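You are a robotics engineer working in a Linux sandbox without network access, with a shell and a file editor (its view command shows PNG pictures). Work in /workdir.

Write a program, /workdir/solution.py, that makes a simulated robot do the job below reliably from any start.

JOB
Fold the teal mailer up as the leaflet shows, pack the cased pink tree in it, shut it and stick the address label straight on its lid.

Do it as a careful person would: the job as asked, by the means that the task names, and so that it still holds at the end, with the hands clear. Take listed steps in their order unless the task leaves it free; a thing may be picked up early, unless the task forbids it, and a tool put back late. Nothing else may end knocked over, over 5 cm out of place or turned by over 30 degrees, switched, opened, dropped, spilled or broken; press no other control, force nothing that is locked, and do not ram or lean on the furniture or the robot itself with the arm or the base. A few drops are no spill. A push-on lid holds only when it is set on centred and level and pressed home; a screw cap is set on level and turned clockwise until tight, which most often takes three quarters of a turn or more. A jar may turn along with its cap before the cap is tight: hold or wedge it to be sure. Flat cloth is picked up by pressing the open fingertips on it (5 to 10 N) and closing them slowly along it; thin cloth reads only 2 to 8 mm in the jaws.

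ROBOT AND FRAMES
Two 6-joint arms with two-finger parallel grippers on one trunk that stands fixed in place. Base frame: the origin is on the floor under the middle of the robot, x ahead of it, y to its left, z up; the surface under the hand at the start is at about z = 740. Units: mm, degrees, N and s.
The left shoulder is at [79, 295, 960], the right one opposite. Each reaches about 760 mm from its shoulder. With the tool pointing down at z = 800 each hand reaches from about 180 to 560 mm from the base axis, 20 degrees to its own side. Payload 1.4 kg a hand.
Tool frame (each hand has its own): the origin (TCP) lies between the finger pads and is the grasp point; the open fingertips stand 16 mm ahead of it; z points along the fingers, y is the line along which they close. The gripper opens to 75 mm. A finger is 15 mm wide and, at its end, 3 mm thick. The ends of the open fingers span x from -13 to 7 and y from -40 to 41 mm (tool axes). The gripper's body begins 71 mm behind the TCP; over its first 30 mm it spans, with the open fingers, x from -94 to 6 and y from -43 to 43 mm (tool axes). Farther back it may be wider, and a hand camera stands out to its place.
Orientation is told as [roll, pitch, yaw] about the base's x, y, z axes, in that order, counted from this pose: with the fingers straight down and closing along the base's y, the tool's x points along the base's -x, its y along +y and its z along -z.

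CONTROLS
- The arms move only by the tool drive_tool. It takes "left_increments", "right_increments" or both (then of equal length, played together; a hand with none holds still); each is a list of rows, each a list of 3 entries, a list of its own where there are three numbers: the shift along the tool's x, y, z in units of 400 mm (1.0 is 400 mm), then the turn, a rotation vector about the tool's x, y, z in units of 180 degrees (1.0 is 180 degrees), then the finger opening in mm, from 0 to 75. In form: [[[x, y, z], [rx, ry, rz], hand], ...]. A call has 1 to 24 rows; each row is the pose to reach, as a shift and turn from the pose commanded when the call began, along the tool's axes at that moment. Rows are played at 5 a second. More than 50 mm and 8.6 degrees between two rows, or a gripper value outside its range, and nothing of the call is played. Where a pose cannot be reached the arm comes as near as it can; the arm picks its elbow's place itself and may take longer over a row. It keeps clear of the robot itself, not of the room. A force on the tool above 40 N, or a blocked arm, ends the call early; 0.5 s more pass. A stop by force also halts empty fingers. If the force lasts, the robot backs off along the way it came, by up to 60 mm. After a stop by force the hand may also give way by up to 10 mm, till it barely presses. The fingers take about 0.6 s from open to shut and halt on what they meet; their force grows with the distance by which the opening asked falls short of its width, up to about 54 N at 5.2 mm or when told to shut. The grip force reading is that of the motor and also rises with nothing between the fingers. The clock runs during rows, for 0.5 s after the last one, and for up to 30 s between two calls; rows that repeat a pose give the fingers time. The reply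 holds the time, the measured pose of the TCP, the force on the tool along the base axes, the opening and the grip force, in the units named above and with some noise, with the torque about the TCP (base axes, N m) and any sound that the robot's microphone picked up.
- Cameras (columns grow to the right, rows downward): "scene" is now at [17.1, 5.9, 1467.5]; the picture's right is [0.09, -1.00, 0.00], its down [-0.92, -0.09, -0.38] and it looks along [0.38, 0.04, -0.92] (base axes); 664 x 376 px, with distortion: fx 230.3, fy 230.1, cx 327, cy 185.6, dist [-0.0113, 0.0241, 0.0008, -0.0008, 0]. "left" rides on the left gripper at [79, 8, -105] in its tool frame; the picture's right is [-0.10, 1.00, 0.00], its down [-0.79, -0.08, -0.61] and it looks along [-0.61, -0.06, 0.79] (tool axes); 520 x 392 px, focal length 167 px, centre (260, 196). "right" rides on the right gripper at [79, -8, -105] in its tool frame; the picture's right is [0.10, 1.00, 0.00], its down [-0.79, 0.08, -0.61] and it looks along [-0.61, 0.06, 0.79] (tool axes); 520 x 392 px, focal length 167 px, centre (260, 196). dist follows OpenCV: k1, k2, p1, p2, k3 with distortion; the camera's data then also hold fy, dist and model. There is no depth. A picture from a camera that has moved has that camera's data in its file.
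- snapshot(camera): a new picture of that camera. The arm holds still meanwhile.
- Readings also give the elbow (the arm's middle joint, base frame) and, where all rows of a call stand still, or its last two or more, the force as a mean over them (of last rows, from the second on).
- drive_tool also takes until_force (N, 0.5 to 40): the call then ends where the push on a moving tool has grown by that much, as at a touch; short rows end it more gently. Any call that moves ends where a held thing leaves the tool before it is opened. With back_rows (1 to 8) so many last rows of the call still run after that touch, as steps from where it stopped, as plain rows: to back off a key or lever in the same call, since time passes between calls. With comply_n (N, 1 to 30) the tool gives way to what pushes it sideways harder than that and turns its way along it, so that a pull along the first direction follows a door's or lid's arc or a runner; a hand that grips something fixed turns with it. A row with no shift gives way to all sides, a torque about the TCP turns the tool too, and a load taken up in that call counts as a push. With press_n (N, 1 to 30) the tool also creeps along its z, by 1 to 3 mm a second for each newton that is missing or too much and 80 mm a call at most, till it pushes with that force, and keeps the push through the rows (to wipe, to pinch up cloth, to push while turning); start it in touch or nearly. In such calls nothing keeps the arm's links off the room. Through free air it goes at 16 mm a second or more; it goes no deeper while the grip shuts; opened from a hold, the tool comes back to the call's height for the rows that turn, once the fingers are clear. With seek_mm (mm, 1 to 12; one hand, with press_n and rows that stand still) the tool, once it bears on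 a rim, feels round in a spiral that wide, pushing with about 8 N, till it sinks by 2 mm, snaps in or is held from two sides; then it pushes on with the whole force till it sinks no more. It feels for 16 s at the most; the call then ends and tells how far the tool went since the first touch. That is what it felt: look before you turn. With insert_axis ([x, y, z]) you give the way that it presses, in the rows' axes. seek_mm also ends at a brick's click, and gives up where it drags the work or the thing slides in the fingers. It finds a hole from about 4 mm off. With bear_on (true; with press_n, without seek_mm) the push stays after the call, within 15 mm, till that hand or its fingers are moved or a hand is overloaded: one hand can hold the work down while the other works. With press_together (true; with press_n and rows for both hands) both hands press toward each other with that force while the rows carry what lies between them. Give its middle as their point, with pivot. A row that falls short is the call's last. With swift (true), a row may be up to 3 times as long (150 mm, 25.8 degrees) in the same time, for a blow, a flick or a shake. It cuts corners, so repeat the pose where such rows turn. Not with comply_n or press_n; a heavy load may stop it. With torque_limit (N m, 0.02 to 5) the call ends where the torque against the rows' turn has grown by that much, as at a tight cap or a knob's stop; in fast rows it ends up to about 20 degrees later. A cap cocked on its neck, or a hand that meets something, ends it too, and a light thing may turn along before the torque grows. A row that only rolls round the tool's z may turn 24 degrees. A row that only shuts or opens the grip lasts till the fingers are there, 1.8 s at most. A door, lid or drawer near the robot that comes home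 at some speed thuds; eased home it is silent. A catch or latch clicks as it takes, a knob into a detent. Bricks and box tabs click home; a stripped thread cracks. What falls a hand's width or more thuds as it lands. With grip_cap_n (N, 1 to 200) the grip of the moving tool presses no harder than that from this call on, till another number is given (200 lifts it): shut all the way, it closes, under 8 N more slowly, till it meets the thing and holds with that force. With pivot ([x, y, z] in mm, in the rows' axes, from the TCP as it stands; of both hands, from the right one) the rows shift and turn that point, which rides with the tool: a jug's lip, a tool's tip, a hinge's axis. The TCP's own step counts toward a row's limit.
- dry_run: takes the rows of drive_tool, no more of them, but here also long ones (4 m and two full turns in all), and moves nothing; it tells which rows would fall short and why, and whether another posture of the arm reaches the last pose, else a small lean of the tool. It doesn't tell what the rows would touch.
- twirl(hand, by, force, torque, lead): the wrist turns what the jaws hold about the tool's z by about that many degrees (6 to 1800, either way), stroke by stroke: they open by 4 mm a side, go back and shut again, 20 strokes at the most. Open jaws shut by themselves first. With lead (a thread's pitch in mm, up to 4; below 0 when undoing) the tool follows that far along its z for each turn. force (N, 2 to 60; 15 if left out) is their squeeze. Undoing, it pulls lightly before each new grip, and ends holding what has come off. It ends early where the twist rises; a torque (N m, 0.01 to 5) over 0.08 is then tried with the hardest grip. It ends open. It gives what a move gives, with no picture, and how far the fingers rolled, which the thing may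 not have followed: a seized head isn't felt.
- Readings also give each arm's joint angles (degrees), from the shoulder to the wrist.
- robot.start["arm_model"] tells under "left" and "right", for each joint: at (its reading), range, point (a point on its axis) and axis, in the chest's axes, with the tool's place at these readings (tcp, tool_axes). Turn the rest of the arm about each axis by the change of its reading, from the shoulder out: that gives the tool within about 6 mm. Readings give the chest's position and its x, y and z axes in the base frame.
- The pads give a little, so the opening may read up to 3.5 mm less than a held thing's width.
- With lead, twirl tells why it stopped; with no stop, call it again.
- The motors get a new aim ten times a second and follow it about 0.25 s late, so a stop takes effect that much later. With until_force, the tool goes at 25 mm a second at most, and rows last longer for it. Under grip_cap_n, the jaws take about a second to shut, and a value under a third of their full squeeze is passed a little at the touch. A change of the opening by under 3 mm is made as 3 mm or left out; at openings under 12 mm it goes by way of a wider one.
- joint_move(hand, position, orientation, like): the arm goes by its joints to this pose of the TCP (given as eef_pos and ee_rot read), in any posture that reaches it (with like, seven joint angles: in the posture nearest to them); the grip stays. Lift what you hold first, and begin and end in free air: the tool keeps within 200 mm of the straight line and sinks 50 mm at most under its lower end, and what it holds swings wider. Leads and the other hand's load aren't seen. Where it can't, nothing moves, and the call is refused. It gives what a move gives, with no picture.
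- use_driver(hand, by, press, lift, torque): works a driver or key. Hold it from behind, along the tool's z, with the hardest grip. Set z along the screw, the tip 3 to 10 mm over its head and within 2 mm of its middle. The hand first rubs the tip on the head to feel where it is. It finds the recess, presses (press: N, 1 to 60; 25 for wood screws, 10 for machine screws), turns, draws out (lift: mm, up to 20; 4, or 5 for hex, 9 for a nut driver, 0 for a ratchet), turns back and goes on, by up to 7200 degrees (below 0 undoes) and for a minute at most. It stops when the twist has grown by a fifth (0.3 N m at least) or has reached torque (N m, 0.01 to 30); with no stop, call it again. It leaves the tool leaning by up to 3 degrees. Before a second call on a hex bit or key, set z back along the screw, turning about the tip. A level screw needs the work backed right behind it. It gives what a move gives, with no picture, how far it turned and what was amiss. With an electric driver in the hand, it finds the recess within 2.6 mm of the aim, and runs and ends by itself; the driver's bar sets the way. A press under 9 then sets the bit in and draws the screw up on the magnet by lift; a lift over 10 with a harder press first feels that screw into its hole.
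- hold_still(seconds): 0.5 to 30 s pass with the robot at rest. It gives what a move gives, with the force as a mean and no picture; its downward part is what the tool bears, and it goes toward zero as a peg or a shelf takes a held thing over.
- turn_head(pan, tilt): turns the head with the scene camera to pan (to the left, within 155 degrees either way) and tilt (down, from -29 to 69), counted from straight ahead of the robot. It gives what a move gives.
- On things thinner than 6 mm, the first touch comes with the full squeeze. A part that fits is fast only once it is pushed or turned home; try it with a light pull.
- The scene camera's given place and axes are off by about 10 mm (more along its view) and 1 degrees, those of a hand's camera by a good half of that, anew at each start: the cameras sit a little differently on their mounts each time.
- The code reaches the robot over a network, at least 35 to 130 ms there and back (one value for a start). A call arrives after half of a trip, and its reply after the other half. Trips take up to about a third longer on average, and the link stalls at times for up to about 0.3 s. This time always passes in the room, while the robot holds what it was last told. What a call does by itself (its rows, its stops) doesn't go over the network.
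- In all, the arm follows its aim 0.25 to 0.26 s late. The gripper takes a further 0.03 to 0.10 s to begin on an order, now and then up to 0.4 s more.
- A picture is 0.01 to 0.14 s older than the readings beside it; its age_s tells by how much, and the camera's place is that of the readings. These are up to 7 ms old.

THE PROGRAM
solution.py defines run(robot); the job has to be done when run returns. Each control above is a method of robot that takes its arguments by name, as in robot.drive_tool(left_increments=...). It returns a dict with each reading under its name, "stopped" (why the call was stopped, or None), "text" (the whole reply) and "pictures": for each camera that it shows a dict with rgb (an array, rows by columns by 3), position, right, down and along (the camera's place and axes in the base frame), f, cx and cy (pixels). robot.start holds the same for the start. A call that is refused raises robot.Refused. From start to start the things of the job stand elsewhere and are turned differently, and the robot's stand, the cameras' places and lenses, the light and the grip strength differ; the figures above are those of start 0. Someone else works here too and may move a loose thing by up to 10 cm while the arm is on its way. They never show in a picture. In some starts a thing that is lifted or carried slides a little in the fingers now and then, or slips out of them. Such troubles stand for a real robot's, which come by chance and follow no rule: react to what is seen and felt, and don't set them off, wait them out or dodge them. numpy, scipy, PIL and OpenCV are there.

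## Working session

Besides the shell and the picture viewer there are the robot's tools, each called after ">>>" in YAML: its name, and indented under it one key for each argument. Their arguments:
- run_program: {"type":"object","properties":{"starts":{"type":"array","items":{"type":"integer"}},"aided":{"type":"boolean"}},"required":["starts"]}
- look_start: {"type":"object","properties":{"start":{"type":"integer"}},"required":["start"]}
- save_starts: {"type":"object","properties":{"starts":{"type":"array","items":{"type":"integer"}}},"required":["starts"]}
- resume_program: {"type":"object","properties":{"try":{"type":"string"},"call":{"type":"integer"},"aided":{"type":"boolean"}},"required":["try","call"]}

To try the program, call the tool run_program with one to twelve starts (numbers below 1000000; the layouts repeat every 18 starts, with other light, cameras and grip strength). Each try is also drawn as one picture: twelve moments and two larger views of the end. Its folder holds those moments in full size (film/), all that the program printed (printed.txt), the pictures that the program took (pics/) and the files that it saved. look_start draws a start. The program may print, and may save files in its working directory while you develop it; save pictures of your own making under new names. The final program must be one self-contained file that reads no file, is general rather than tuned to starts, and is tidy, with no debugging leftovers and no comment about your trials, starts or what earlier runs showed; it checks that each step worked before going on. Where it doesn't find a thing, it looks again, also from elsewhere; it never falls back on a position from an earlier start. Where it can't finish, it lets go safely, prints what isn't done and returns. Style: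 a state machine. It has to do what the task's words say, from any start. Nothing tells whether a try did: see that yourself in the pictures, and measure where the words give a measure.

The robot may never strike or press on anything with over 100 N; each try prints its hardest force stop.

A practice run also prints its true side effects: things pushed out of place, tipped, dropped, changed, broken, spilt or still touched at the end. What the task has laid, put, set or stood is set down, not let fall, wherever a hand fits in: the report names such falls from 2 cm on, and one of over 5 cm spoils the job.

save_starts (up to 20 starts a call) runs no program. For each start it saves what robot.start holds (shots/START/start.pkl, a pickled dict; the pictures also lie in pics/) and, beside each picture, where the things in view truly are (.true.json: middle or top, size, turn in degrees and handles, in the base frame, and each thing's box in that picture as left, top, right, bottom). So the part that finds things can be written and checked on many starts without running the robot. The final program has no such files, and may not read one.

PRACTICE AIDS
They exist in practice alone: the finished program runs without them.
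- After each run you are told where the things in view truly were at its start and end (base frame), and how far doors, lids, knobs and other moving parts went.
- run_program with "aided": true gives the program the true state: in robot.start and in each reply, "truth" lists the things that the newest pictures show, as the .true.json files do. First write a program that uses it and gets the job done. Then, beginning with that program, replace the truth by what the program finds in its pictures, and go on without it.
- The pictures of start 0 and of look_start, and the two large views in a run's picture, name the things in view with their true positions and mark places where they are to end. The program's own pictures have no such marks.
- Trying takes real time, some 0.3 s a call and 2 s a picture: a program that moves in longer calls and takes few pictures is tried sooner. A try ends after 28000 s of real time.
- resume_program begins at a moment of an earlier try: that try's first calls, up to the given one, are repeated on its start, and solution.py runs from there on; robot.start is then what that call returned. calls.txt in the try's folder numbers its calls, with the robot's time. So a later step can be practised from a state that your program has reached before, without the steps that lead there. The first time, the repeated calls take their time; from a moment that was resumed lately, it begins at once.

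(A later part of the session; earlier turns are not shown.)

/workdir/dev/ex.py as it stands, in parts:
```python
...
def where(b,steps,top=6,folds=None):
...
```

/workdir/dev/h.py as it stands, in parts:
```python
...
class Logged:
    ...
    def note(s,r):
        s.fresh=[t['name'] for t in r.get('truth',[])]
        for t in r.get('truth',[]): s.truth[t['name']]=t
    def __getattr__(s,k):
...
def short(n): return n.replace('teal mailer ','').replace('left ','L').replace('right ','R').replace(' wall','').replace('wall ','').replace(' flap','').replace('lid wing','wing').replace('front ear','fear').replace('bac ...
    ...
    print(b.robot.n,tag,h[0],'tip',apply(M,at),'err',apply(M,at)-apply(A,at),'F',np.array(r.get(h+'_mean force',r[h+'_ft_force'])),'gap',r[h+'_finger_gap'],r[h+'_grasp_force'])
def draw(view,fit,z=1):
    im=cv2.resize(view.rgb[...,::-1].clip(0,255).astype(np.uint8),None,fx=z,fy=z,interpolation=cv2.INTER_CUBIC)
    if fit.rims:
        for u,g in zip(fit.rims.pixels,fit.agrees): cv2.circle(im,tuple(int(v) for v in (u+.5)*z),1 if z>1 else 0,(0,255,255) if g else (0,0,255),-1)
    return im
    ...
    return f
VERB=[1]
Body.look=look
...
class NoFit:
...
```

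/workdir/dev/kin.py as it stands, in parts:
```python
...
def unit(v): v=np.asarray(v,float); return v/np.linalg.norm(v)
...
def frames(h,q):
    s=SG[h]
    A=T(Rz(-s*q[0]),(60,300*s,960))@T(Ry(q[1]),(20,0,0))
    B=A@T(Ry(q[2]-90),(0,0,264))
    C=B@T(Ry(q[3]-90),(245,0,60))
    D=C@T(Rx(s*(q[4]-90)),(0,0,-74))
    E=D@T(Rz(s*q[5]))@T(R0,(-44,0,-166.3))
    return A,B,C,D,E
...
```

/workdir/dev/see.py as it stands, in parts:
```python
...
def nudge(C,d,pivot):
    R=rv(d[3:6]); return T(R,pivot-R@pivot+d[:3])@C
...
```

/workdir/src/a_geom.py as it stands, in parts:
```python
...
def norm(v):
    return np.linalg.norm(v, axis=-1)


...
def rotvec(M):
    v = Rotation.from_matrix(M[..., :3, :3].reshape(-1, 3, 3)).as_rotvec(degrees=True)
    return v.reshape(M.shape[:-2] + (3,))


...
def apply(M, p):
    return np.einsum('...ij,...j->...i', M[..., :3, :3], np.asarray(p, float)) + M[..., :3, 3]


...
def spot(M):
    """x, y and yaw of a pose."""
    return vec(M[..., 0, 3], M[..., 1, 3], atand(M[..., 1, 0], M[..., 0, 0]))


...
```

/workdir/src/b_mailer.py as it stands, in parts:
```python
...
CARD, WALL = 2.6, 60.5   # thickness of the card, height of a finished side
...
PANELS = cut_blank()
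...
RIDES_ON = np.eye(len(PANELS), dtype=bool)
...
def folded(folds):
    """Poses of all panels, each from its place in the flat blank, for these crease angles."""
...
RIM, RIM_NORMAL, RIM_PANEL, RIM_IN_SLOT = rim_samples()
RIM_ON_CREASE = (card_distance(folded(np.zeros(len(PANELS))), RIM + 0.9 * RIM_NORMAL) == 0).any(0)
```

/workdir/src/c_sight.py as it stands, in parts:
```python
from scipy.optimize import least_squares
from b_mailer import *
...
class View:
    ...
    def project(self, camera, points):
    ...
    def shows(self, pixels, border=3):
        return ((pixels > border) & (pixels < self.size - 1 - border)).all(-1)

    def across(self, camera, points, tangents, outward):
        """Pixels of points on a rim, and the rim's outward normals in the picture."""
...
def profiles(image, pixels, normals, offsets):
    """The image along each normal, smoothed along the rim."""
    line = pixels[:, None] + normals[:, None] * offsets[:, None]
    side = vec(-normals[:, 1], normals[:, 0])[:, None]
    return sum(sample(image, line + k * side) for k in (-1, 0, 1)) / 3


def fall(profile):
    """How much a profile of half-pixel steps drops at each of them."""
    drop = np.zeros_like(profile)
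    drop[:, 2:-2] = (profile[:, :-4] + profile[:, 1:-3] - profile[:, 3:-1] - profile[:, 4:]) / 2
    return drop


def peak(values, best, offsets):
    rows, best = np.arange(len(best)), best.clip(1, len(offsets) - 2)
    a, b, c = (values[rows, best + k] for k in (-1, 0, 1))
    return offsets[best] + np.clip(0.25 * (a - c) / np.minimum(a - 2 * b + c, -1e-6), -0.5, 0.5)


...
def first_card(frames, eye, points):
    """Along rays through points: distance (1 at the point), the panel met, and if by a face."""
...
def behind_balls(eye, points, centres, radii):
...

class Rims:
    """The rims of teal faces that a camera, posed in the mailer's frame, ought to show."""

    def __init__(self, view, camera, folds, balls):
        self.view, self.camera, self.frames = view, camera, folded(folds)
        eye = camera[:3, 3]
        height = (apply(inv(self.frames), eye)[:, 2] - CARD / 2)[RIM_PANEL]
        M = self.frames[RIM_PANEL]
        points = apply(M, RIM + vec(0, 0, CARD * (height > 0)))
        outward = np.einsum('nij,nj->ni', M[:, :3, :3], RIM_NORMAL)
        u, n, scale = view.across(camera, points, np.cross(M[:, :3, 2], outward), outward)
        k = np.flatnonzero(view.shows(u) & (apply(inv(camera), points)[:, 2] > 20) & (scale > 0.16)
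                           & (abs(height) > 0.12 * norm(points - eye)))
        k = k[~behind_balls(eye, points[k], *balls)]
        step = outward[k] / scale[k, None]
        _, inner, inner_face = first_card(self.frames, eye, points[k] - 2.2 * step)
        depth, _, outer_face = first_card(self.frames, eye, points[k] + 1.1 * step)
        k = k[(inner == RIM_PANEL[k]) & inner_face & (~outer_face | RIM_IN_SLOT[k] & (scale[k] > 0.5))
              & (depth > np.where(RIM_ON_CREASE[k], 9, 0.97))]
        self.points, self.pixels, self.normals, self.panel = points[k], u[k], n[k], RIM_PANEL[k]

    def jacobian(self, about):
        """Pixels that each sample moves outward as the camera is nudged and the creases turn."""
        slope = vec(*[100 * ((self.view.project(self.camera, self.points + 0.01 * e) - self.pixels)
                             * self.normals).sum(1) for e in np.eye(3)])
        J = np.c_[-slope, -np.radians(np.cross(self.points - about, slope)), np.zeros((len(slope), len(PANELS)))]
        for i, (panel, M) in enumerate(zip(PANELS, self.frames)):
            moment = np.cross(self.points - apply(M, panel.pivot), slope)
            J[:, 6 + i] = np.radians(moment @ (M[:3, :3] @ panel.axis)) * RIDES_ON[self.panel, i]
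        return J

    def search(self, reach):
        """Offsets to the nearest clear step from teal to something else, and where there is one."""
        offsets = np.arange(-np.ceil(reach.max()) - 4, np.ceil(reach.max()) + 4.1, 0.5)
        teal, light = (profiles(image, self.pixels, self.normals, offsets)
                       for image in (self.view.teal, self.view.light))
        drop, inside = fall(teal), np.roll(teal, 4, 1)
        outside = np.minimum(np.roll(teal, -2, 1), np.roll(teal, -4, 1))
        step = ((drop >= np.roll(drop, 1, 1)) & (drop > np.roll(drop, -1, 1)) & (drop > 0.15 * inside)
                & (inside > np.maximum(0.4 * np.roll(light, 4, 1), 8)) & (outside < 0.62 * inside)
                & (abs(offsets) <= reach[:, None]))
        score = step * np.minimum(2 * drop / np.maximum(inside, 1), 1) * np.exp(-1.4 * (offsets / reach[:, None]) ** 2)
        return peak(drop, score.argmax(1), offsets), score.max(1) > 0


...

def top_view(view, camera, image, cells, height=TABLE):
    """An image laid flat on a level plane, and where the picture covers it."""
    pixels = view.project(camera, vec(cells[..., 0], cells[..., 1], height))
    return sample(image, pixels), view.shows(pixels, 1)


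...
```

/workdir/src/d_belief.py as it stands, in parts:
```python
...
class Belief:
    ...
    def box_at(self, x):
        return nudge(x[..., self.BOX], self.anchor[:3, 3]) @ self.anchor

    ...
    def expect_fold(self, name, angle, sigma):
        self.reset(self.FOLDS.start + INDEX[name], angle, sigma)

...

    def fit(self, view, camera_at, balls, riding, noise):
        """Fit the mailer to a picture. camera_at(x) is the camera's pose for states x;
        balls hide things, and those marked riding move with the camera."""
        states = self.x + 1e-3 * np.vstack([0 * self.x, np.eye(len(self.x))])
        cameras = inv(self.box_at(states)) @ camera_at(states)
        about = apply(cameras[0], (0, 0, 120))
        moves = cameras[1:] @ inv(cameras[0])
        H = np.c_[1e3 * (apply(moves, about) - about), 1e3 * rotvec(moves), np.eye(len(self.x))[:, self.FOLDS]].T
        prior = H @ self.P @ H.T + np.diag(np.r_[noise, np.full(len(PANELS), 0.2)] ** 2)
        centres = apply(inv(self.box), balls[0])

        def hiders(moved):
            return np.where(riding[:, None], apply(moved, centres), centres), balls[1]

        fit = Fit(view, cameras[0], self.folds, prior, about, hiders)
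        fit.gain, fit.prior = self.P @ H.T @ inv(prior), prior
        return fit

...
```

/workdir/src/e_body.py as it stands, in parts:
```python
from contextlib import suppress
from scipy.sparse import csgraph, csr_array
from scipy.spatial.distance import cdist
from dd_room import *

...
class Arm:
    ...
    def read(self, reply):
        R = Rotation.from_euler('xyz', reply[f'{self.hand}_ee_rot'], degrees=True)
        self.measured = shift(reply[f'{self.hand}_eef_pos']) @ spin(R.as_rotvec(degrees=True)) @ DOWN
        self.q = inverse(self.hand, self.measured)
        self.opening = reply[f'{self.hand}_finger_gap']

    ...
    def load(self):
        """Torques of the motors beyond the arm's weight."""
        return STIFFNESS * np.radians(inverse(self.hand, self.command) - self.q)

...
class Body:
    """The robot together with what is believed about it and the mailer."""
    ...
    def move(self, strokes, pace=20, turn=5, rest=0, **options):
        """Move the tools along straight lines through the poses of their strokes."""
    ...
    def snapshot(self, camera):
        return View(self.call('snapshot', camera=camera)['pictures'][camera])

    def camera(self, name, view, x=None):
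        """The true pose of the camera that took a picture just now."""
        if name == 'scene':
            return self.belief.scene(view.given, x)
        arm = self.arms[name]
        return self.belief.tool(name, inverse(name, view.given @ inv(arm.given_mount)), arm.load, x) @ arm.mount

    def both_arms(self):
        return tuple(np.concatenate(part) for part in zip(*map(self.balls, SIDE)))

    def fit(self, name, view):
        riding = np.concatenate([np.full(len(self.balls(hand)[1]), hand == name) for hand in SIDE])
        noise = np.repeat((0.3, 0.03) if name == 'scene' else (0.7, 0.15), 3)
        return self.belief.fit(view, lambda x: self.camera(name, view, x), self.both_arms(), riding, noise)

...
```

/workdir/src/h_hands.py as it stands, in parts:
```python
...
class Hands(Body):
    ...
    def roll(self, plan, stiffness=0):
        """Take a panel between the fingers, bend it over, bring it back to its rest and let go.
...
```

```bash
cd /workdir; cp -r src w/src_before_multi; python3 - <<'EOF'
p='src/c_sight.py'; s=open(p).read()
a=s.index("class Rims:"); b=s.index("def top_view(")
new='''class Rims:
    """The rims that a camera, posed in the mailer's frame, ought to show: steps from teal to something else,
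    and lines where a cut edge looks thin and has teal on both sides."""

    def __init__(self, view, camera, folds, balls):
        self.view, self.camera, self.frames = view, camera, folded(folds)
        eye, M = camera[:3, 3], self.frames[RIM_PANEL]
        middle, face = apply(M, RIM + (0, 0, CARD / 2)), M[:, :3, 2]
        outward, rays = np.einsum('nij,nj->ni', M[:, :3, :3], RIM_NORMAL), unit(middle - eye)
        tangent = np.cross(face, outward)
        aside = np.cross(tangent, rays)
        u, n, scale = view.across(camera, middle, tangent, unit(aside))
        k = np.flatnonzero(view.shows(u) & (apply(inv(camera), middle)[:, 2] > 20) & (norm(aside) > 0.3))
        k = k[~behind_balls(eye, middle[k], *balls)]
        middle, face, pixel, panel = middle[k], face[k], unit(aside[k]) / scale[k, None], RIM_PANEL[k]
        cut, slant = (outward[k] * rays[k]).sum(1) < 0, (face * unit(pixel)).sum(1)
        sides = np.array([-1, 1])[:, None, None]
        corners = middle + face * CARD / 2 * np.where(cut, sides[..., 0] * np.sign(slant),
                                                      -np.sign((face * rays[k]).sum(1)))[..., None]
        probes = np.stack([corners + 2.2 * sides * pixel, corners - 1.1 * sides * pixel])
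        depth, which, teal = (a.reshape(2, 2, -1) for a in first_card(self.frames, eye, probes.reshape(-1, 3)))
        lit, width = teal[0] & ((which[0] == panel) | (depth[0] > 0.99)), cut * abs(slant) * CARD * scale[k]
        line = lit.all(0) & (0.35 < width) & (width < 2) & ~RIM_ON_CREASE[k] & ~RIM_IN_SLOT[k]
        step = (lit & ~line & (depth[1] > np.where(RIM_ON_CREASE[k], 9, 0.97))
                & (~teal[1] | RIM_IN_SLOT[k] & (scale[k] > 0.6) & (which[0] == panel)))
        chosen = np.vstack([step, line])
        self.points = np.concatenate([corners, middle[None]])[chosen]
        self.normals = np.stack([n[k], -n[k], n[k]])[chosen]
        self.panel, self.is_line = np.tile(panel, (3, 1))[chosen], chosen.nonzero()[0] == 2
        self.pixels = view.project(camera, self.points)

    def jacobian(self, about):
        """Pixels that each sample moves outward as the camera is nudged, and as the creases turn."""
        slope = vec(*[100 * ((self.view.project(self.camera, self.points + 0.01 * e) - self.pixels)
                             * self.normals).sum(1) for e in np.eye(3)])
        creases = [np.cross(self.points - apply(M, panel.pivot), slope) @ (M[:3, :3] @ panel.axis)
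                   for panel, M in zip(PANELS, self.frames)]
        return (np.c_[-slope, -np.radians(np.cross(self.points - about, slope))],
                np.radians(vec(*creases)) * RIDES_ON[self.panel])

    def search(self, reach):
        """Offsets to the nearest clear step or line, and where there is one."""
        if not len(reach):
            return reach, reach > 0
        offsets = np.arange(-np.ceil(reach.max()) - 4, np.ceil(reach.max()) + 4.1, 0.5)
        teal, light = (profiles(image, self.pixels, self.normals, offsets)
                       for image in (self.view.teal, self.view.light))
        share, inside = teal / np.maximum(light, 12), np.roll(teal, 4, 1)
        banks = np.minimum(np.roll(share, 4, 1), np.roll(share, -4, 1))
        outside = np.minimum(np.roll(teal, -2, 1), np.roll(teal, -4, 1))
        lines = self.is_line[:, None]
        signal = np.where(lines, (np.roll(share, 4, 1) + np.roll(share, -4, 1)) / 2 - share, fall(teal))
        strength = np.where(lines, 3 * signal / np.maximum(banks, 0.1), 2 * signal / np.maximum(inside, 1))
        clear = np.where(lines, (banks > 0.4) & (share < 0.88 * banks),
                         (inside > np.maximum(0.4 * np.roll(light, 4, 1), 8)) & (outside < 0.62 * inside))
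        clear &= ((signal >= np.roll(signal, 1, 1)) & (signal > np.roll(signal, -1, 1)) & (strength > 0.3)
                  & (abs(offsets) <= reach[:, None]))
        score = clear * np.minimum(strength, 1) * np.exp(-1.4 * (offsets / reach[:, None]) ** 2)
        return peak(signal, score.argmax(1), offsets), score.max(1) > 0


class Shot:
    """A picture, its camera's pose in the mailer's frame, and balls that hide things; some ride with the camera."""

    def __init__(self, view, camera, centres, radii, riding):
        self.view, self.camera, self.centres, self.radii, self.riding = view, camera, centres, radii, riding
        self.about = apply(camera, (0, 0, 120))

    def rims(self, change, folds):
        moved = nudge(change, self.about)
        centres = np.where(self.riding[:, None], apply(moved, self.centres), self.centres)
        return Rims(self.view, moved @ self.camera, folds, (centres, self.radii))


class Fit:
    """The change of the crease angles and of each camera's pose that best explains the pictures."""

    def __init__(self, shots, folds, prior, rounds=8):
        self.shots, self.change, doubt, known = shots, np.zeros(len(prior)), prior, inv(prior)
        for _ in range(rounds):
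            self.folds, self.moves = folds + self.change[:len(folds)], self.change[len(folds):].reshape(-1, 6)
            self.rims = [shot.rims(move, self.folds) for shot, move in zip(shots, self.moves)]
            parts = [rims.jacobian(shot.about + move[:3]) for rims, shot, move in zip(self.rims, shots, self.moves)]
            cameras, creases = zip(*parts)
            J = np.c_[np.vstack(creases), block_diag(*cameras)]
            reach = np.clip(2.5 * np.sqrt((J @ doubt * J).sum(1)), 2, 45)
            reaches = np.split(reach, np.cumsum([len(rims.panel) for rims in self.rims]))
            offset, found = map(np.concatenate, zip(*[rims.search(r) for rims, r in zip(self.rims, reaches)]))
            step = np.zeros(len(prior))
            for narrow in (0.6, 0.36, 0.24, 0.15, 0.12, 0.12):
                width = np.maximum(reach * narrow, 0.6)
                weight = found / (1 + ((offset - J @ step) / width) ** 2) ** 2 / (4 * width ** 2)
                information = (J.T * weight) @ J + known
                step = np.linalg.solve(information, (J.T * weight) @ offset - known @ self.change)
            self.change, self.spread = self.change + step, inv(information)
            doubt = 3 * self.spread + 0.3 * doubt
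        self.panel = np.concatenate([rims.panel for rims in self.rims])
        self.agrees = found & (abs(offset - J @ step) < 1.2)
        self.share, self.merit = self.agrees.sum() / max(len(self.agrees), 1), merit(self.agrees)
        self.good = self.share > 0.55 and self.agrees.sum() > 30

    def suspects(self, loose):
        """Those of the loose creases whose panels are not seen where they should be, the worst first."""
        agree, ought = (np.bincount(self.panel, weights, len(PANELS)) for weights in (self.agrees, None))
        lack = (0.6 * ought - agree) * loose
        return [i for i in np.argsort(-lack) if lack[i] > 3]

    def scan(self, crease):
        """The angle of one crease at which most rims agree with the pictures."""
        def worth(angle):
            folds = np.where(np.arange(len(PANELS)) == crease, angle, self.folds)
            rims = [shot.rims(move, folds) for shot, move in zip(self.shots, self.moves)]
            return merit(np.concatenate([r.search(np.full(len(r.panel), 3.0))[1] for r in rims]))

        return max(np.arange(max(self.folds[crease] - 60, -12), min(self.folds[crease] + 61, 125), 5), key=worth)


def merit(agrees):
    return agrees.sum() - 0.7 * (~agrees).sum()


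'''
s=s[:a]+new+s[b:]
s=s.replace("from scipy.optimize import least_squares","from scipy.linalg import block_diag\nfrom scipy.optimize import least_squares")
open(p,'w').write(s)

p='src/d_belief.py'; s=open(p).read()
a=s.index("    def fit(self, view")
s=s[:a]+'''    def fit(self, sights, balls):
        """Fit the mailer to pictures. A sight is a picture, its camera's pose as a function of the states,
        the doubt that is left in that pose, and which of the balls that hide things ride with the camera."""
        states = self.x + 1e-3 * np.vstack([0 * self.x, np.eye(len(self.x))])
        shots, H, noises = [], [np.eye(len(self.x))[self.FOLDS]], [np.full(len(PANELS), 0.2)]
        for view, camera_at, noise, riding in sights:
            cameras = inv(self.box_at(states)) @ camera_at(states)
            shots.append(Shot(view, cameras[0], apply(inv(self.box), balls[0]), balls[1], riding))
            moves, about = cameras[1:] @ inv(cameras[0]), shots[-1].about
            H.append(1e3 * np.c_[apply(moves, about) - about, rotvec(moves)].T)
            noises.append(noise)
        H = np.vstack(H)
        prior = H @ self.P @ H.T + np.diag(np.concatenate(noises) ** 2)
        fit, gain = Fit(shots, self.folds, prior), self.P @ H.T @ inv(prior)
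        fit.x, fit.P = self.x + gain @ fit.change, self.P - gain @ (prior - fit.spread) @ gain.T
        return fit
'''
open(p,'w').write(s)

p='src/e_body.py'; s=open(p).read()
a=s.index("    def fit(self, name, view):")
s=s[:a]+'''    def sight(self, name, view):
        riding = np.concatenate([np.full(len(self.balls(hand)[1]), hand == name) for hand in SIDE])
        return view, partial(self.camera, name, view), np.repeat((0.3, 0.03) if name == 'scene' else (0.7, 0.15), 3), riding

    def look(self, *cameras, guesses=(), views=None):
        """Learn from the pictures of these cameras if the mailer fits them. Each guess (crease angles by name)
        is tried too. A poor fit is tried again with more doubt, and a panel that is not seen is sought."""
        views = views or {name: self.snapshot(name) for name in cameras}
        sights, balls, belief = [self.sight(*item) for item in views.items()], self.both_arms(), self.belief
        belief.doubt()

        def attempt(guess, doubt=0, first=None, handicap=8):
            trial = deepcopy(belief)
            trial.doubt(doubt)
            trial.x = trial.x if first is None else first.copy()
            for crease, angle in guess.items():
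                trial.expect_fold(crease, angle, 7)
            for _ in range(3):
                fit = trial.fit(sights, balls)
                moved, trial.x = abs(fit.x - trial.x).max(), fit.x
                if moved < 3:
                    break
            fit.merit -= handicap
            return fit

        by_merit = attrgetter('merit')
        best = max([attempt({}, handicap=0), *map(attempt, guesses)], key=by_merit)
        for doubt in (6, 15, 40):
            if best.share < 0.72:
                best = max(best, attempt({}, doubt, handicap=20), key=by_merit)
        sought = belief.locked | (abs(belief.folds) < 2)
        while best.share > 0.35 and sought.sum() < len(PANELS) and (suspects := best.suspects(~sought)):
            sought[suspects[0]] = True
            angle = best.scan(suspects[0])
            if abs(angle - best.folds[suspects[0]]) > 5:
                best = max(best, attempt({PANELS[suspects[0]].name: angle}, 2, best.x, 14), key=by_merit)
        if best.good:
            belief.x, belief.P = best.x, best.P
        return best
'''
s=s.replace("from contextlib import suppress","from contextlib import suppress\nfrom copy import deepcopy\nfrom functools import partial\nfrom operator import attrgetter")
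open(p,'w').write(s)

p='dev/h.py'; s=open(p).read()
a=s.index("def draw("); b=s.index("VERB=[1]")
s=s[:a]+'''def draw(fit,z=2):
    ims=[]; k=0
    for r in fit.rims:
        im=cv2.resize(r.view.rgb[...,::-1].clip(0,255).astype(np.uint8),None,fx=z,fy=z,interpolation=cv2.INTER_CUBIC)
        for u,g,l in zip(r.pixels,fit.agrees[k:],r.is_line): cv2.circle(im,tuple(int(v) for v in (u+.5)*z),1 if z>1 else 0,((255,255,255) if l else (0,255,255)) if g else (255,0,255) if l else (0,0,255),-1)
        k+=len(r.panel); ims.append(np.pad(im,((0,392*z-len(im)),(0,0),(0,0))))
    return np.hstack(ims)
_look=Body.look
def look(s,*cameras,guesses=(),views=None):
    R=s.robot
    if not isinstance(R,Logged): return _look(s,*cameras,guesses=guesses,views=views)
    if getattr(R.r,'mock',0) is True: return NoFit()
    views=views or {c:s.snapshot(c) for c in cameras}
    room=s.room; s.robot=s.room=None; pickle.dump((s,None,views,R.truth,R.fresh,list(guesses)),open(f'fit{R.n:03d}.pkl','wb')); s.robot=R; s.room=room
    t=time.process_time(); f=_look(s,guesses=guesses,views=views)
    cv2.imwrite(f'fit{R.n:03d}.jpg',draw(f))
    with open('log.txt','a') as o: print(R.n,'LOOK',*views,f'{f.share:.2f}',f.agrees.sum(),f'{time.process_time()-t:.1f}s',errs(s.belief,R.truth,R.fresh),file=o)
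    if f.share<.6: print('   fit',R.n,*views,f'{f.share:.2f}',f.agrees.sum())
    return f
def errs(B,T,fresh,least=3):
    tru={short(n):t['now'] for n,t in T.items() if 'now' in t and n in fresh}
    return ' '.join(f"{n} {'?' if t is None else round(t)}/{a:.0f}" for p,a in zip(PANELS,B.folds) for n in [short(p.name)] for t in [tru.get(n)] if max(abs(a),abs(t or 0))>least)+' box '+' '.join(f'{v:.0f}' for v in spot(B.box))
'''+s[b:]
s=s.replace("""        s.fresh=[t['name'] for t in r.get('truth',[])]
""","""        s.fresh=[t['name'] for t in r.get('truth',[])]+(s.fresh if r.get('pictures') and s.__dict__.get('seen') else []); s.seen=bool(r.get('pictures'))
""")
open(p,'w').write(s)
EOF
cat > dev/t51.py <<'EOF'
"replay saved looks with the present code"
from h import *
import h,sys
run=sys.argv[1]; ns=[int(a) for a in sys.argv[2:]]
for f in sorted(glob.glob(f'/workdir/runs/{run}/fit*.pkl')):
    n=int(f[-7:-4]) if f[-8]=='t' else int(f[-8:-4])
    if ns and (n not in ns if len(ns)!=2 or ns[1]>0 else not ns[0]<=n<=-ns[1]): continue
    b,name,v,T,fresh,*g=pickle.load(open(f,'rb')); views=v if name is None else {name:v}; B=b.belief
    if run<'096': B.anchor=B.anchor@nudge(B.x[B.BOX]); B.x[B.BOX]=0
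    t=time.time(); F=h._look(b,views=views,guesses=g[0] if g else ())
    print(n,*views,f'{F.share:.2f}',F.agrees.sum(),f'{time.time()-t:.1f}s',errs(B,T,fresh))
    cv2.imwrite(f'/workdir/w/f{n}.jpg',draw(F))
EOF
cd dev; python3 t51.py 094_start0 165 181 205 276 278 296 320 342 378 441 600 635 698 788
```

```text
165 scene 0.94 481 1.8s Ltop 0/5 Linner 24/19 Rinner 24/25 box 355 1 11
181 scene 0.94 481 1.6s front ?/12 Ltop 0/6 Linner 24/19 Rinner 24/24 box 359 3 11
205 scene 0.92 470 1.6s front ?/31 Ltop 0/7 Linner 24/15 Rinner 24/9 box 361 3 11
276 left 0.89 213 1.0s front 56/58 Ltop 0/7 Linner 23/17 Rinner 24/21 box 425 53 61
278 scene 0.97 457 1.6s front ?/57 Ltop ?/8 Linner 23/17 Rinner ?/28 box 426 57 61
296 scene 0.77 370 1.5s front ?/70 Ltop ?/6 Linner ?/18 Rinner ?/23 box 443 45 61
320 scene 0.87 617 3.4s front ?/76 Linner ?/17 Rinner ?/14 box 444 47 62
342 scene 0.94 669 2.4s front ?/77 back ?/10 Linner ?/13 Rinner ?/14 box 443 43 63
378 scene 0.91 557 2.1s front ?/81 back ?/55 lid ?/-6 Ltop ?/5 Linner ?/22 Rtop ?/4 Rinner ?/20 box 434 35 65
441 scene 0.94 500 1.4s front ?/82 back ?/78 Ltop 1/7 Linner 23/19 Rtop ?/4 Rinner ?/21 box 377 177 -10
600 scene 0.77 417 2.5s front ?/76 back ?/76 Lfear 77/78 Lbear ?/78 Ltop 1/7 Linner 23/15 Rfear ?/77 Rbear ?/79 Rtop ?/-4 Rinner ?/28 box 379 178 -11
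635 scene 0.90 524 2.8s front ?/82 back ?/86 Lfear 77/77 Lbear ?/77 Ltop 1/7 Linner 23/16 Rfear ?/78 Rbear ?/81 Rtop ?/-4 Rinner ?/28 box 385 174 -11
698 scene 0.92 513 2.7s front ?/81 back ?/83 lid ?/-3 Lfear ?/78 Lbear ?/75 Louter ?/18 Ltop 42/57 Linner 21/10 Rfear ?/114 Rbear ?/78 Rtop ?/-4 Rinner ?/30 box 424 38 -1
788 scene 0.93 457 4.0s front ?/82 back ?/86 Lfear 90/79 Lbear ?/74 Louter ?/89 Ltop 71/62 Linner ?/62 Rfear ?/79 Rbear ?/79 Rinner ?/26 box 448 65 1
```

```bash
cd /workdir; ls; wc -l src/*; ls dev; ls runs | tail -20; mkdir -p /tmp/mock; nproc; free -g
```

```text
dev
pics
runs
shots
solution.py
src
start0
w
      0 src/__pycache__
    224 src/a_geom.py
    102 src/b_mailer.py
    301 src/c_sight.py
    102 src/d_belief.py
    188 src/dd_room.py
    338 src/e_body.py
    195 src/f_plan.py
    280 src/g_paths.py
    294 src/h_hands.py
      7 src/head.txt
    104 src/i_case.py
    186 src/j_mover.py
     82 src/k_label.py
    279 src/l_job.py
   2682 total
__pycache__
build.py
crop.py
ex.py
exp_calib.py
h.py
job.py
kin.py
lib0.py
m.sh
mall.sh
mk.py
model.py
mont.py
see.py
show.sh
t1.py
t10.py
t11.py
t12.py
t13.py
t14.py
t15.py
t16.py
t17.py
t18.py
t19.py
t2.py
t20.py
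t21.py
t22.py
t23.py
t24.py
t25.py
t26.py
t27.py
t28.py
t29.py
t3.py
t30.py
t31.py
t32.py
t33.py
t34.py
t35.py
t36.py
t37.py
t38.py
t39.py
t4.py
t40.py
t41.py
t42.py
t43.py
t5.py
t50.py
t51.py
t6.py
t7.py
t8.py
t9.py
top.py
vis0.py
wire.py
x1.py
x10.py
x11.py
x12.py
x13.py
x14.py
x15.py
x16.py
x17.py
x18.py
x19.py
x2.py
x20.py
x21.py
x22.py
x23.py
x24.py
x3.py
x4.py
x5.py
x6.py
x7.py
x8.py
x9.py
y1.py
y2.py
089_start8
090_start8
091_start8
092_start8
093_start8
094_start0
094_start7
095_start1
095_start2
095_start3
095_start4
095_start5
095_start6
096_start7
097_start7
098_start7
099_start7
100_start7
101_start7
102_start7
2
               total        used        free      shared  buff/cache   available
Mem:               3           0           3           0           0           3
Swap:              0           0           0wc: src/__pycache__: Is a directory
```

```bash
cd /workdir; cat src/head.txt src/a_geom.py src/b_mailer.py
```

```text
"""Folds the teal mailer, packs the cased pink tree, shuts the lid and sticks the address label on it.

A model of the mailer's creased blank is fitted to the pictures. That gives its place and every crease
angle, and it shows how the soft arms truly stand. For each fold the program chooses a hand, a way to turn
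it and a place on the table that leave enough room, and afterwards it looks whether the fold has taken.
The state machine at the end of the file lists the steps.
"""
import numpy as np
from scipy.spatial.transform import Rotation

# ---------------------------------------------------------------------------
# Poses: 4 x 4 matrices in mm and degrees; every function takes stacks of them
# ---------------------------------------------------------------------------

TABLE = 740.0
DOWN = np.diag([-1.0, 1.0, -1.0, 1.0])


def vec(*parts):
    return np.stack(np.broadcast_arrays(*parts), -1).astype(float)


def norm(v):
    return np.linalg.norm(v, axis=-1)


def unit(v):
    return v / np.maximum(norm(v), 1e-9)[..., None]


def sind(a):
    return np.sin(np.radians(a))


def cosd(a):
    return np.cos(np.radians(a))


def atand(y, x):
    return np.degrees(np.arctan2(y, x))


def wrap(a, period=360):
    return (a + period / 2) % period - period / 2


def shift(*p):
    p = np.asarray(p[0], float) if len(p) == 1 else vec(*p)
    M = np.tile(np.eye(4), p.shape[:-1] + (1, 1))
    M[..., :3, 3] = p
    return M


def spin(*v):
    """Turn by a rotation vector."""
    v = np.asarray(v[0], float) if len(v) == 1 else vec(*v)
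    M = shift(0 * v)
    if v.size:
        M[..., :3, :3] = Rotation.from_rotvec(np.radians(v).reshape(-1, 3)).as_matrix().reshape(v.shape + (3,))
    return M


def turn_about(axis, angle):
    """Turn about x, y or z (0, 1 or 2)."""
    M, i, j = np.zeros(np.shape(angle) + (4, 4)), (axis + 1) % 3, (axis + 2) % 3
    M[..., 3, 3] = M[..., axis, axis] = 1
    M[..., i, i] = M[..., j, j] = cosd(angle)
    M[..., j, i] = sind(angle)
    M[..., i, j] = -M[..., j, i]
    return M


def rotvec(M):
    v = Rotation.from_matrix(M[..., :3, :3].reshape(-1, 3, 3)).as_rotvec(degrees=True)
    return v.reshape(M.shape[:-2] + (3,))


def nudge(d, about=(0, 0, 0)):
    """Shift by d[:3] and turn by d[3:6] about a point."""
    return shift(d[..., :3] + about) @ spin(d[..., 3:6]) @ shift(-np.asarray(about, float))


def inv(M):
    return np.linalg.inv(M)


def apply(M, p):
    return np.einsum('...ij,...j->...i', M[..., :3, :3], np.asarray(p, float)) + M[..., :3, 3]


def carry(M, points):
    """Every point by every pose."""
    return points @ np.swapaxes(M[..., :3, :3], -1, -2) + M[..., None, :3, 3]


def beyond(planes, points):
    """How far points lie outside the convex body that these planes bound."""
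    return (planes[:, :3] @ points.reshape(-1, 3).T + planes[:, 3:]).max(0).reshape(points.shape[:-1])


def blend(A, B, t):
    t = np.asarray(t, float)[..., None]
    return shift(t * (B[:3, 3] - A[:3, 3])) @ A @ spin(t * rotvec(inv(A) @ B))


def on_table(x, y, yaw):
    return shift(x, y, TABLE) @ spin(0, 0, yaw)


def spot(M):
    """x, y and yaw of a pose."""
    return vec(M[..., 0, 3], M[..., 1, 3], atand(M[..., 1, 0], M[..., 0, 0]))


# ---------------------------------------------------------------------------
# The arms
# ---------------------------------------------------------------------------

SIDE = {'left': 1, 'right': -1}
HAND = {1: 'left', -1: 'right'}
OTHER = {'left': 'right', 'right': 'left'}
Q_MIN = np.array([-148, -88, 2, -88, 2, -118.0])
Q_MAX = np.array([173, 118, 175, 88, 178, 118.0])
STIFFNESS = np.array([75, 75, 77, 10.5, 10.8, 10.5])     # N m / rad of the motors
FLEX = np.array([0, 0.05, 0.06, 0.15, 0.3, 0.1])        # degrees / N m behind the encoders
FRICTION = np.array([0.08, 0.25, 0.18, 0.1, 0.12, 0.1])  # degrees that a joint trails
MASSES = [(1.2, (0, 0, 140)), (1.0, (130, 0, 50)), (0.45, (20, 0, -50)), (0.4, (0, 0, -30)),
          (0.55, (-35, 0, -75))]
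UPPER_ARM, FOREARM, FOREARM_RISE = 264.0, np.hypot(245, 60), atand(60, 245)
WRIST_CENTRE = np.array([-44, 0, -166.3])


def shoulder(hand):
    return np.array([60, 300 * SIDE[hand], 960.0])


def links(hand, q):
    """Frames of the upper arm, the forearm, the two wrist links and the tool."""
    s, q = SIDE[hand], np.moveaxis(q, -1, 0)
    upper = shift(shoulder(hand)) @ turn_about(2, -s * q[0]) @ shift(20, 0, 0) @ turn_about(1, q[1])
    fore = upper @ shift(0, 0, UPPER_ARM) @ turn_about(1, q[2] - 90)
    wrist = fore @ shift(245, 0, 60) @ turn_about(1, q[3] - 90)
    yoke = wrist @ shift(0, 0, -74) @ turn_about(0, s * (q[4] - 90))
    return upper, fore, wrist, yoke, yoke @ turn_about(2, s * q[5]) @ (DOWN @ shift(-WRIST_CENTRE))


def forward(hand, q):
    return links(hand, q)[-1]


def inverse(hand, M):
    """Joint angles for a tool pose; far outside their range where there are none."""
    w = apply(M, WRIST_CENTRE) - shoulder(hand)
    heading = atand(w[..., 1], w[..., 0])
    R = turn_about(2, -heading) @ M @ DOWN
    pitch, twist = atand(R[..., 0, 2], R[..., 2, 2]), atand(R[..., 1, 0], R[..., 1, 1])
    roll = -np.degrees(np.arcsin(np.clip(R[..., 1, 2], -1, 1)))
    out, up = norm(w[..., :2]) - 20 + 74 * sind(pitch), w[..., 2] + 74 * cosd(pitch)
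    span = np.hypot(out, up)
    k = (UPPER_ARM ** 2 + span ** 2 - FOREARM ** 2) / (2 * UPPER_ARM * span)
    lift = atand(out, up) - np.degrees(np.arccos(np.clip(k, -1, 1)))
    droop = FOREARM_RISE - atand(up - UPPER_ARM * cosd(lift), out - UPPER_ARM * sind(lift))
    elbow = droop - lift + 90 - 500 * np.maximum(k - 1, 0)
    s = SIDE[hand]
    return vec(-s * heading, lift, elbow, pitch - droop + 90, 90 + s * roll, s * twist)


def joint_margin(q):
    """Degrees to the nearest joint limit; a stretched elbow counts as one."""
    stretch = (q[..., 2] - FOREARM_RISE - 12) / 2
    return np.minimum(np.minimum(q - Q_MIN, Q_MAX - q).min(-1), stretch)


def joint_axes(hand, F):
    """Direction of each joint's axis and a point on it, from the links' frames."""
    s = SIDE[hand]
    return list(zip([np.array([0, 0, -s]), F[0][..., :3, 1], F[1][..., :3, 1], F[2][..., :3, 1],
                     s * F[3][..., :3, 0], s * F[3][..., :3, 2]],
                    [shoulder(hand)] + [F[i][..., :3, 3] for i in (0, 1, 2, 3, 3)]))


def levers(hand, q, point):
    """Metres that a point moves per radian of each joint."""
    return np.stack([np.cross(axis, point - origin) / 1000 for axis, origin in joint_axes(hand, links(hand, q))], -2)


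def weight_torque(hand, q):
    F = links(hand, q)
    weights = [(9.81e-3 * mass, apply(M, centre)) for M, (mass, centre) in zip(F, MASSES)]
    arms = [(axis, sum(w * (p - origin) for w, p in weights[max(i - 1, 0):]))
            for i, (axis, origin) in enumerate(joint_axes(hand, F))]
    return vec(*[axis[..., 0] * arm[..., 1] - axis[..., 1] * arm[..., 0] for axis, arm in arms])


# Points of the tool: the middle of the shut fingertips, their corner on the camera's side, and the pads' middle.
TIP, HEEL, PAD = np.array([-1, 0, 16.0]), np.array([5, 0, 16.0]), np.array([-5, 0, 0.0])


def posed(point, yaw=0, pitch=0, roll=0, at=TIP):
    """Tool pose with its point `at` on `point`. Unturned, the fingers point down and close along y
    with the camera toward -x; pitch leans the hand toward +x and roll toward -y."""
    return shift(point) @ spin(0, 0, yaw) @ spin(roll, 0, 0) @ spin(0, pitch, 0) @ DOWN @ shift(-at)


FINGER_BALLS = np.array([(x, y, z, r) for z, y, r, xs in (
    (13, 0, 3.5, (3, -5)), (5, 0, 4.5, (2, -7, -14)), (-6, 1, 6, (1, -10, -21)),
    (-19, 3, 8, (0, -14, -27)), (-34, 6, 10, (-2, -20, -37)), (-52, 11, 13, (-4, -24, -44, -64)))
    for x in xs], float)
BODY_BALLS = np.array(
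    [(x, y, -74, 15) for x in (-6, -31, -56, -81) for y in (-31, -10, 10, 31)]
    + [(-82, 0, -93, 17)] + [(-44, 0, z, 33) for z in (-105, -135, -165)]
    + [(x, 0, -113, 13) for x in (0, 20, 40, 60)] + [(86, 0, -114, 25)], float)
ARM_BALLS = [np.array([(0, 0, z, 48) for z in (50, 100, 155, 210, 264)], float),
             np.array([(x, 0, 57, 42) for x in (10, 60, 110, 160, 205)], float),
             np.array([(5, 0, -8, 48), (45, 0, -74, 35), (78, 0, -74, 35)], float)]
FINGERS = 2 * len(FINGER_BALLS)


RADII = np.concatenate([FINGER_BALLS, FINGER_BALLS, BODY_BALLS, *ARM_BALLS])[:, 3]
HAND_BALLS = FINGERS + len(BODY_BALLS)


def hand_balls(M, gap):
    fingers = [carry(M @ shift(0, s * np.asarray(gap) / 2, 0), FINGER_BALLS[:, :3] * (1, s, 1)) for s in (1, -1)]
    return np.concatenate([*fingers, carry(M, BODY_BALLS[:, :3])], -2)


def arm_balls(hand, q, gap):
    """Centres and radii of balls that cover an arm, the fingers first."""
    F = links(hand, q)
    return np.concatenate([hand_balls(F[-1], gap)] + [carry(M, b[:, :3]) for M, b in zip(F, ARM_BALLS)], -2), RADII
import cv2
from a_geom import *

# ---------------------------------------------------------------------------
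# The mailer. Its frame lies on the table under the middle of its bottom, x toward the lid.
# ---------------------------------------------------------------------------

CARD, WALL = 2.6, 60.5   # thickness of the card, height of a finished side


class Panel:
    """A flat piece of card that turns about a crease on its parent; angles count from flat."""

    def __init__(self, name, parent, pivot, axis, outline, holes=()):
        self.name, self.parent = name, parent
        self.pivot, self.axis = np.array([*pivot, CARD / 2]), np.array([*axis, 0.0])
        self.rings = [np.array(ring, float) for ring in (outline, *holes)]
        hull = cv2.convexHull(self.rings[0].astype(np.float32))[:, 0].astype(float)
        step = unit(np.roll(hull, -1, 0) - hull)
        normal = np.c_[step[:, 1], -step[:, 0]]
        self.sides = np.c_[normal, 0 * hull[:, 0], -(normal * hull).sum(1)]
        self.planes = np.vstack([(0, 0, 1, -CARD), (0, 0, -1, 0), self.sides])
        self.corners = np.c_[hull, np.full(len(hull), CARD / 2)]


def cut_blank():
    def both(half):
        return half + [(x, -y) for x, y in half[::-1]]

    def arc(x, y, r, angles):
        return [(x + r * cosd(a), y + r * sind(a)) for a in angles]

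    slots = [[(a * 18.6, b * 78.2), (a * 43.3, b * 78.2), (a * 43.3, b * 82.9), (a * 18.6, b * 82.9)]
             for a in (1, -1) for b in (1, -1)]
    notch, round_end = arc(-116.6, 0, 11, (15, 40, 65, 90)), arc(265.5, 54, 17, (90, 67, 45, 22, 0))
    panels = [
        Panel('bottom', None, (0, 0), (0, 0), both([(-59, 88), (59, 88)]), slots),
        Panel('front', 'bottom', (-59, 0), (0, 1), both(notch + [(-116.6, 84.7), (-59, 84.7)])),
        Panel('back', 'bottom', (59, 0), (0, -1), both([(59, 84.7), (117, 84.7)])),
        Panel('lid', 'back', (117, 0), (0, -1), both([(117, 76.5), (231.5, 76.5)])),
        Panel('tuck', 'lid', (231.5, 0), (0, -1), both([(231.5, 71)] + round_end))]
    ear = [(61.9, 84.7), (61.9, 134), (65.5, 138.1), (98, 138.1), (107.8, 123), (111.8, 112), (114.5, 84.7)]
    wing = [(119, 76.5), (121.7, 87.5), (126.3, 95), (131.5, 100.8), (168, 124.9), (207.6, 124.7), (224.6, 76.5)]
    for side, s in SIDE.items():
        for name, parent, crease, outline in (
                ('front ear', 'front', 84.7, [(-x, y) for x, y in ear]),
                ('back ear', 'back', 84.7, ear),
                ('outer', 'bottom', 88.2, [(-59.2, 88), (-59.2, 145.5), (59.2, 145.5), (59.2, 88)]),
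                ('top', f'{side} outer', 146.1, [(-55.3, 145.5), (-55.3, 152.5), (55.3, 152.5), (55.3, 145.5)]),
                ('inner', f'{side} top', 153, [(-55.3, 152.5), (-52.5, 208.5), (52.5, 208.5), (55.3, 152.5)]),
                ('wing', 'lid', 76.5, wing)):
            panels.append(Panel(f'{side} {name}', parent, (0, s * crease), (s, 0),
                                [(x, s * y) for x, y in outline]))
    return panels


PANELS = cut_blank()
INDEX = {panel.name: i for i, panel in enumerate(PANELS)}
RIDES_ON = np.eye(len(PANELS), dtype=bool)
for _i, _panel in enumerate(PANELS[1:], 1):
    RIDES_ON[_i] |= RIDES_ON[INDEX[_panel.parent]]


def folded(folds):
    """Poses of all panels, each from its place in the flat blank, for these crease angles."""
    own = (shift([p.pivot for p in PANELS]) @ spin(np.array([p.axis for p in PANELS]) * folds[:, None])
           @ shift([-p.pivot for p in PANELS]))
    for i, panel in enumerate(PANELS[1:], 1):
        own[i] = own[INDEX[panel.parent]] @ own[i]
    return own


def card_distance(frames, points, panels=PANELS):
    """Distance from points to each panel, the panels first."""
    result = []
    for panel in panels:
        M = frames[INDEX[panel.name]]
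        local = (points - M[:3, 3]).reshape(-1, 3) @ M[:3, :3]
        beside = beyond(panel.sides, local)
        above = abs(local[..., 2] - CARD / 2) - CARD / 2
        result.append(np.hypot(np.maximum(beside, 0), np.maximum(above, 0)))
    return np.reshape(result, (len(panels), *points.shape[:-1]))


def rim_samples(step=3.0):
    """Points along the rims of the panels, with their outward normals, panels and rings."""
    rows = []
    for i, panel in enumerate(PANELS):
        for r, ring in enumerate(panel.rings):
            ends = np.roll(ring, -1, 0)
            outward = np.sign((ring[:, 0] * ends[:, 1] - ring[:, 1] * ends[:, 0]).sum()) * (-1 if r else 1)
            for a, b in zip(ring, ends):
                length, t = norm(b - a), unit(b - a)
                count = max(1, int((length - 2) / step))
                for d in (np.arange(count) + 0.5) / count * max(length - 2, 0) + min(1, length / 2):
                    rows.append((*(a + t * d), 0, outward * t[1], -outward * t[0], 0, i, r))
    rows = np.array(rows)
    return rows[:, :3], rows[:, 3:6], rows[:, 6].astype(int), rows[:, 7] > 0


RIM, RIM_NORMAL, RIM_PANEL, RIM_IN_SLOT = rim_samples()
RIM_ON_CREASE = (card_distance(folded(np.zeros(len(PANELS))), RIM + 0.9 * RIM_NORMAL) == 0).any(0)
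```

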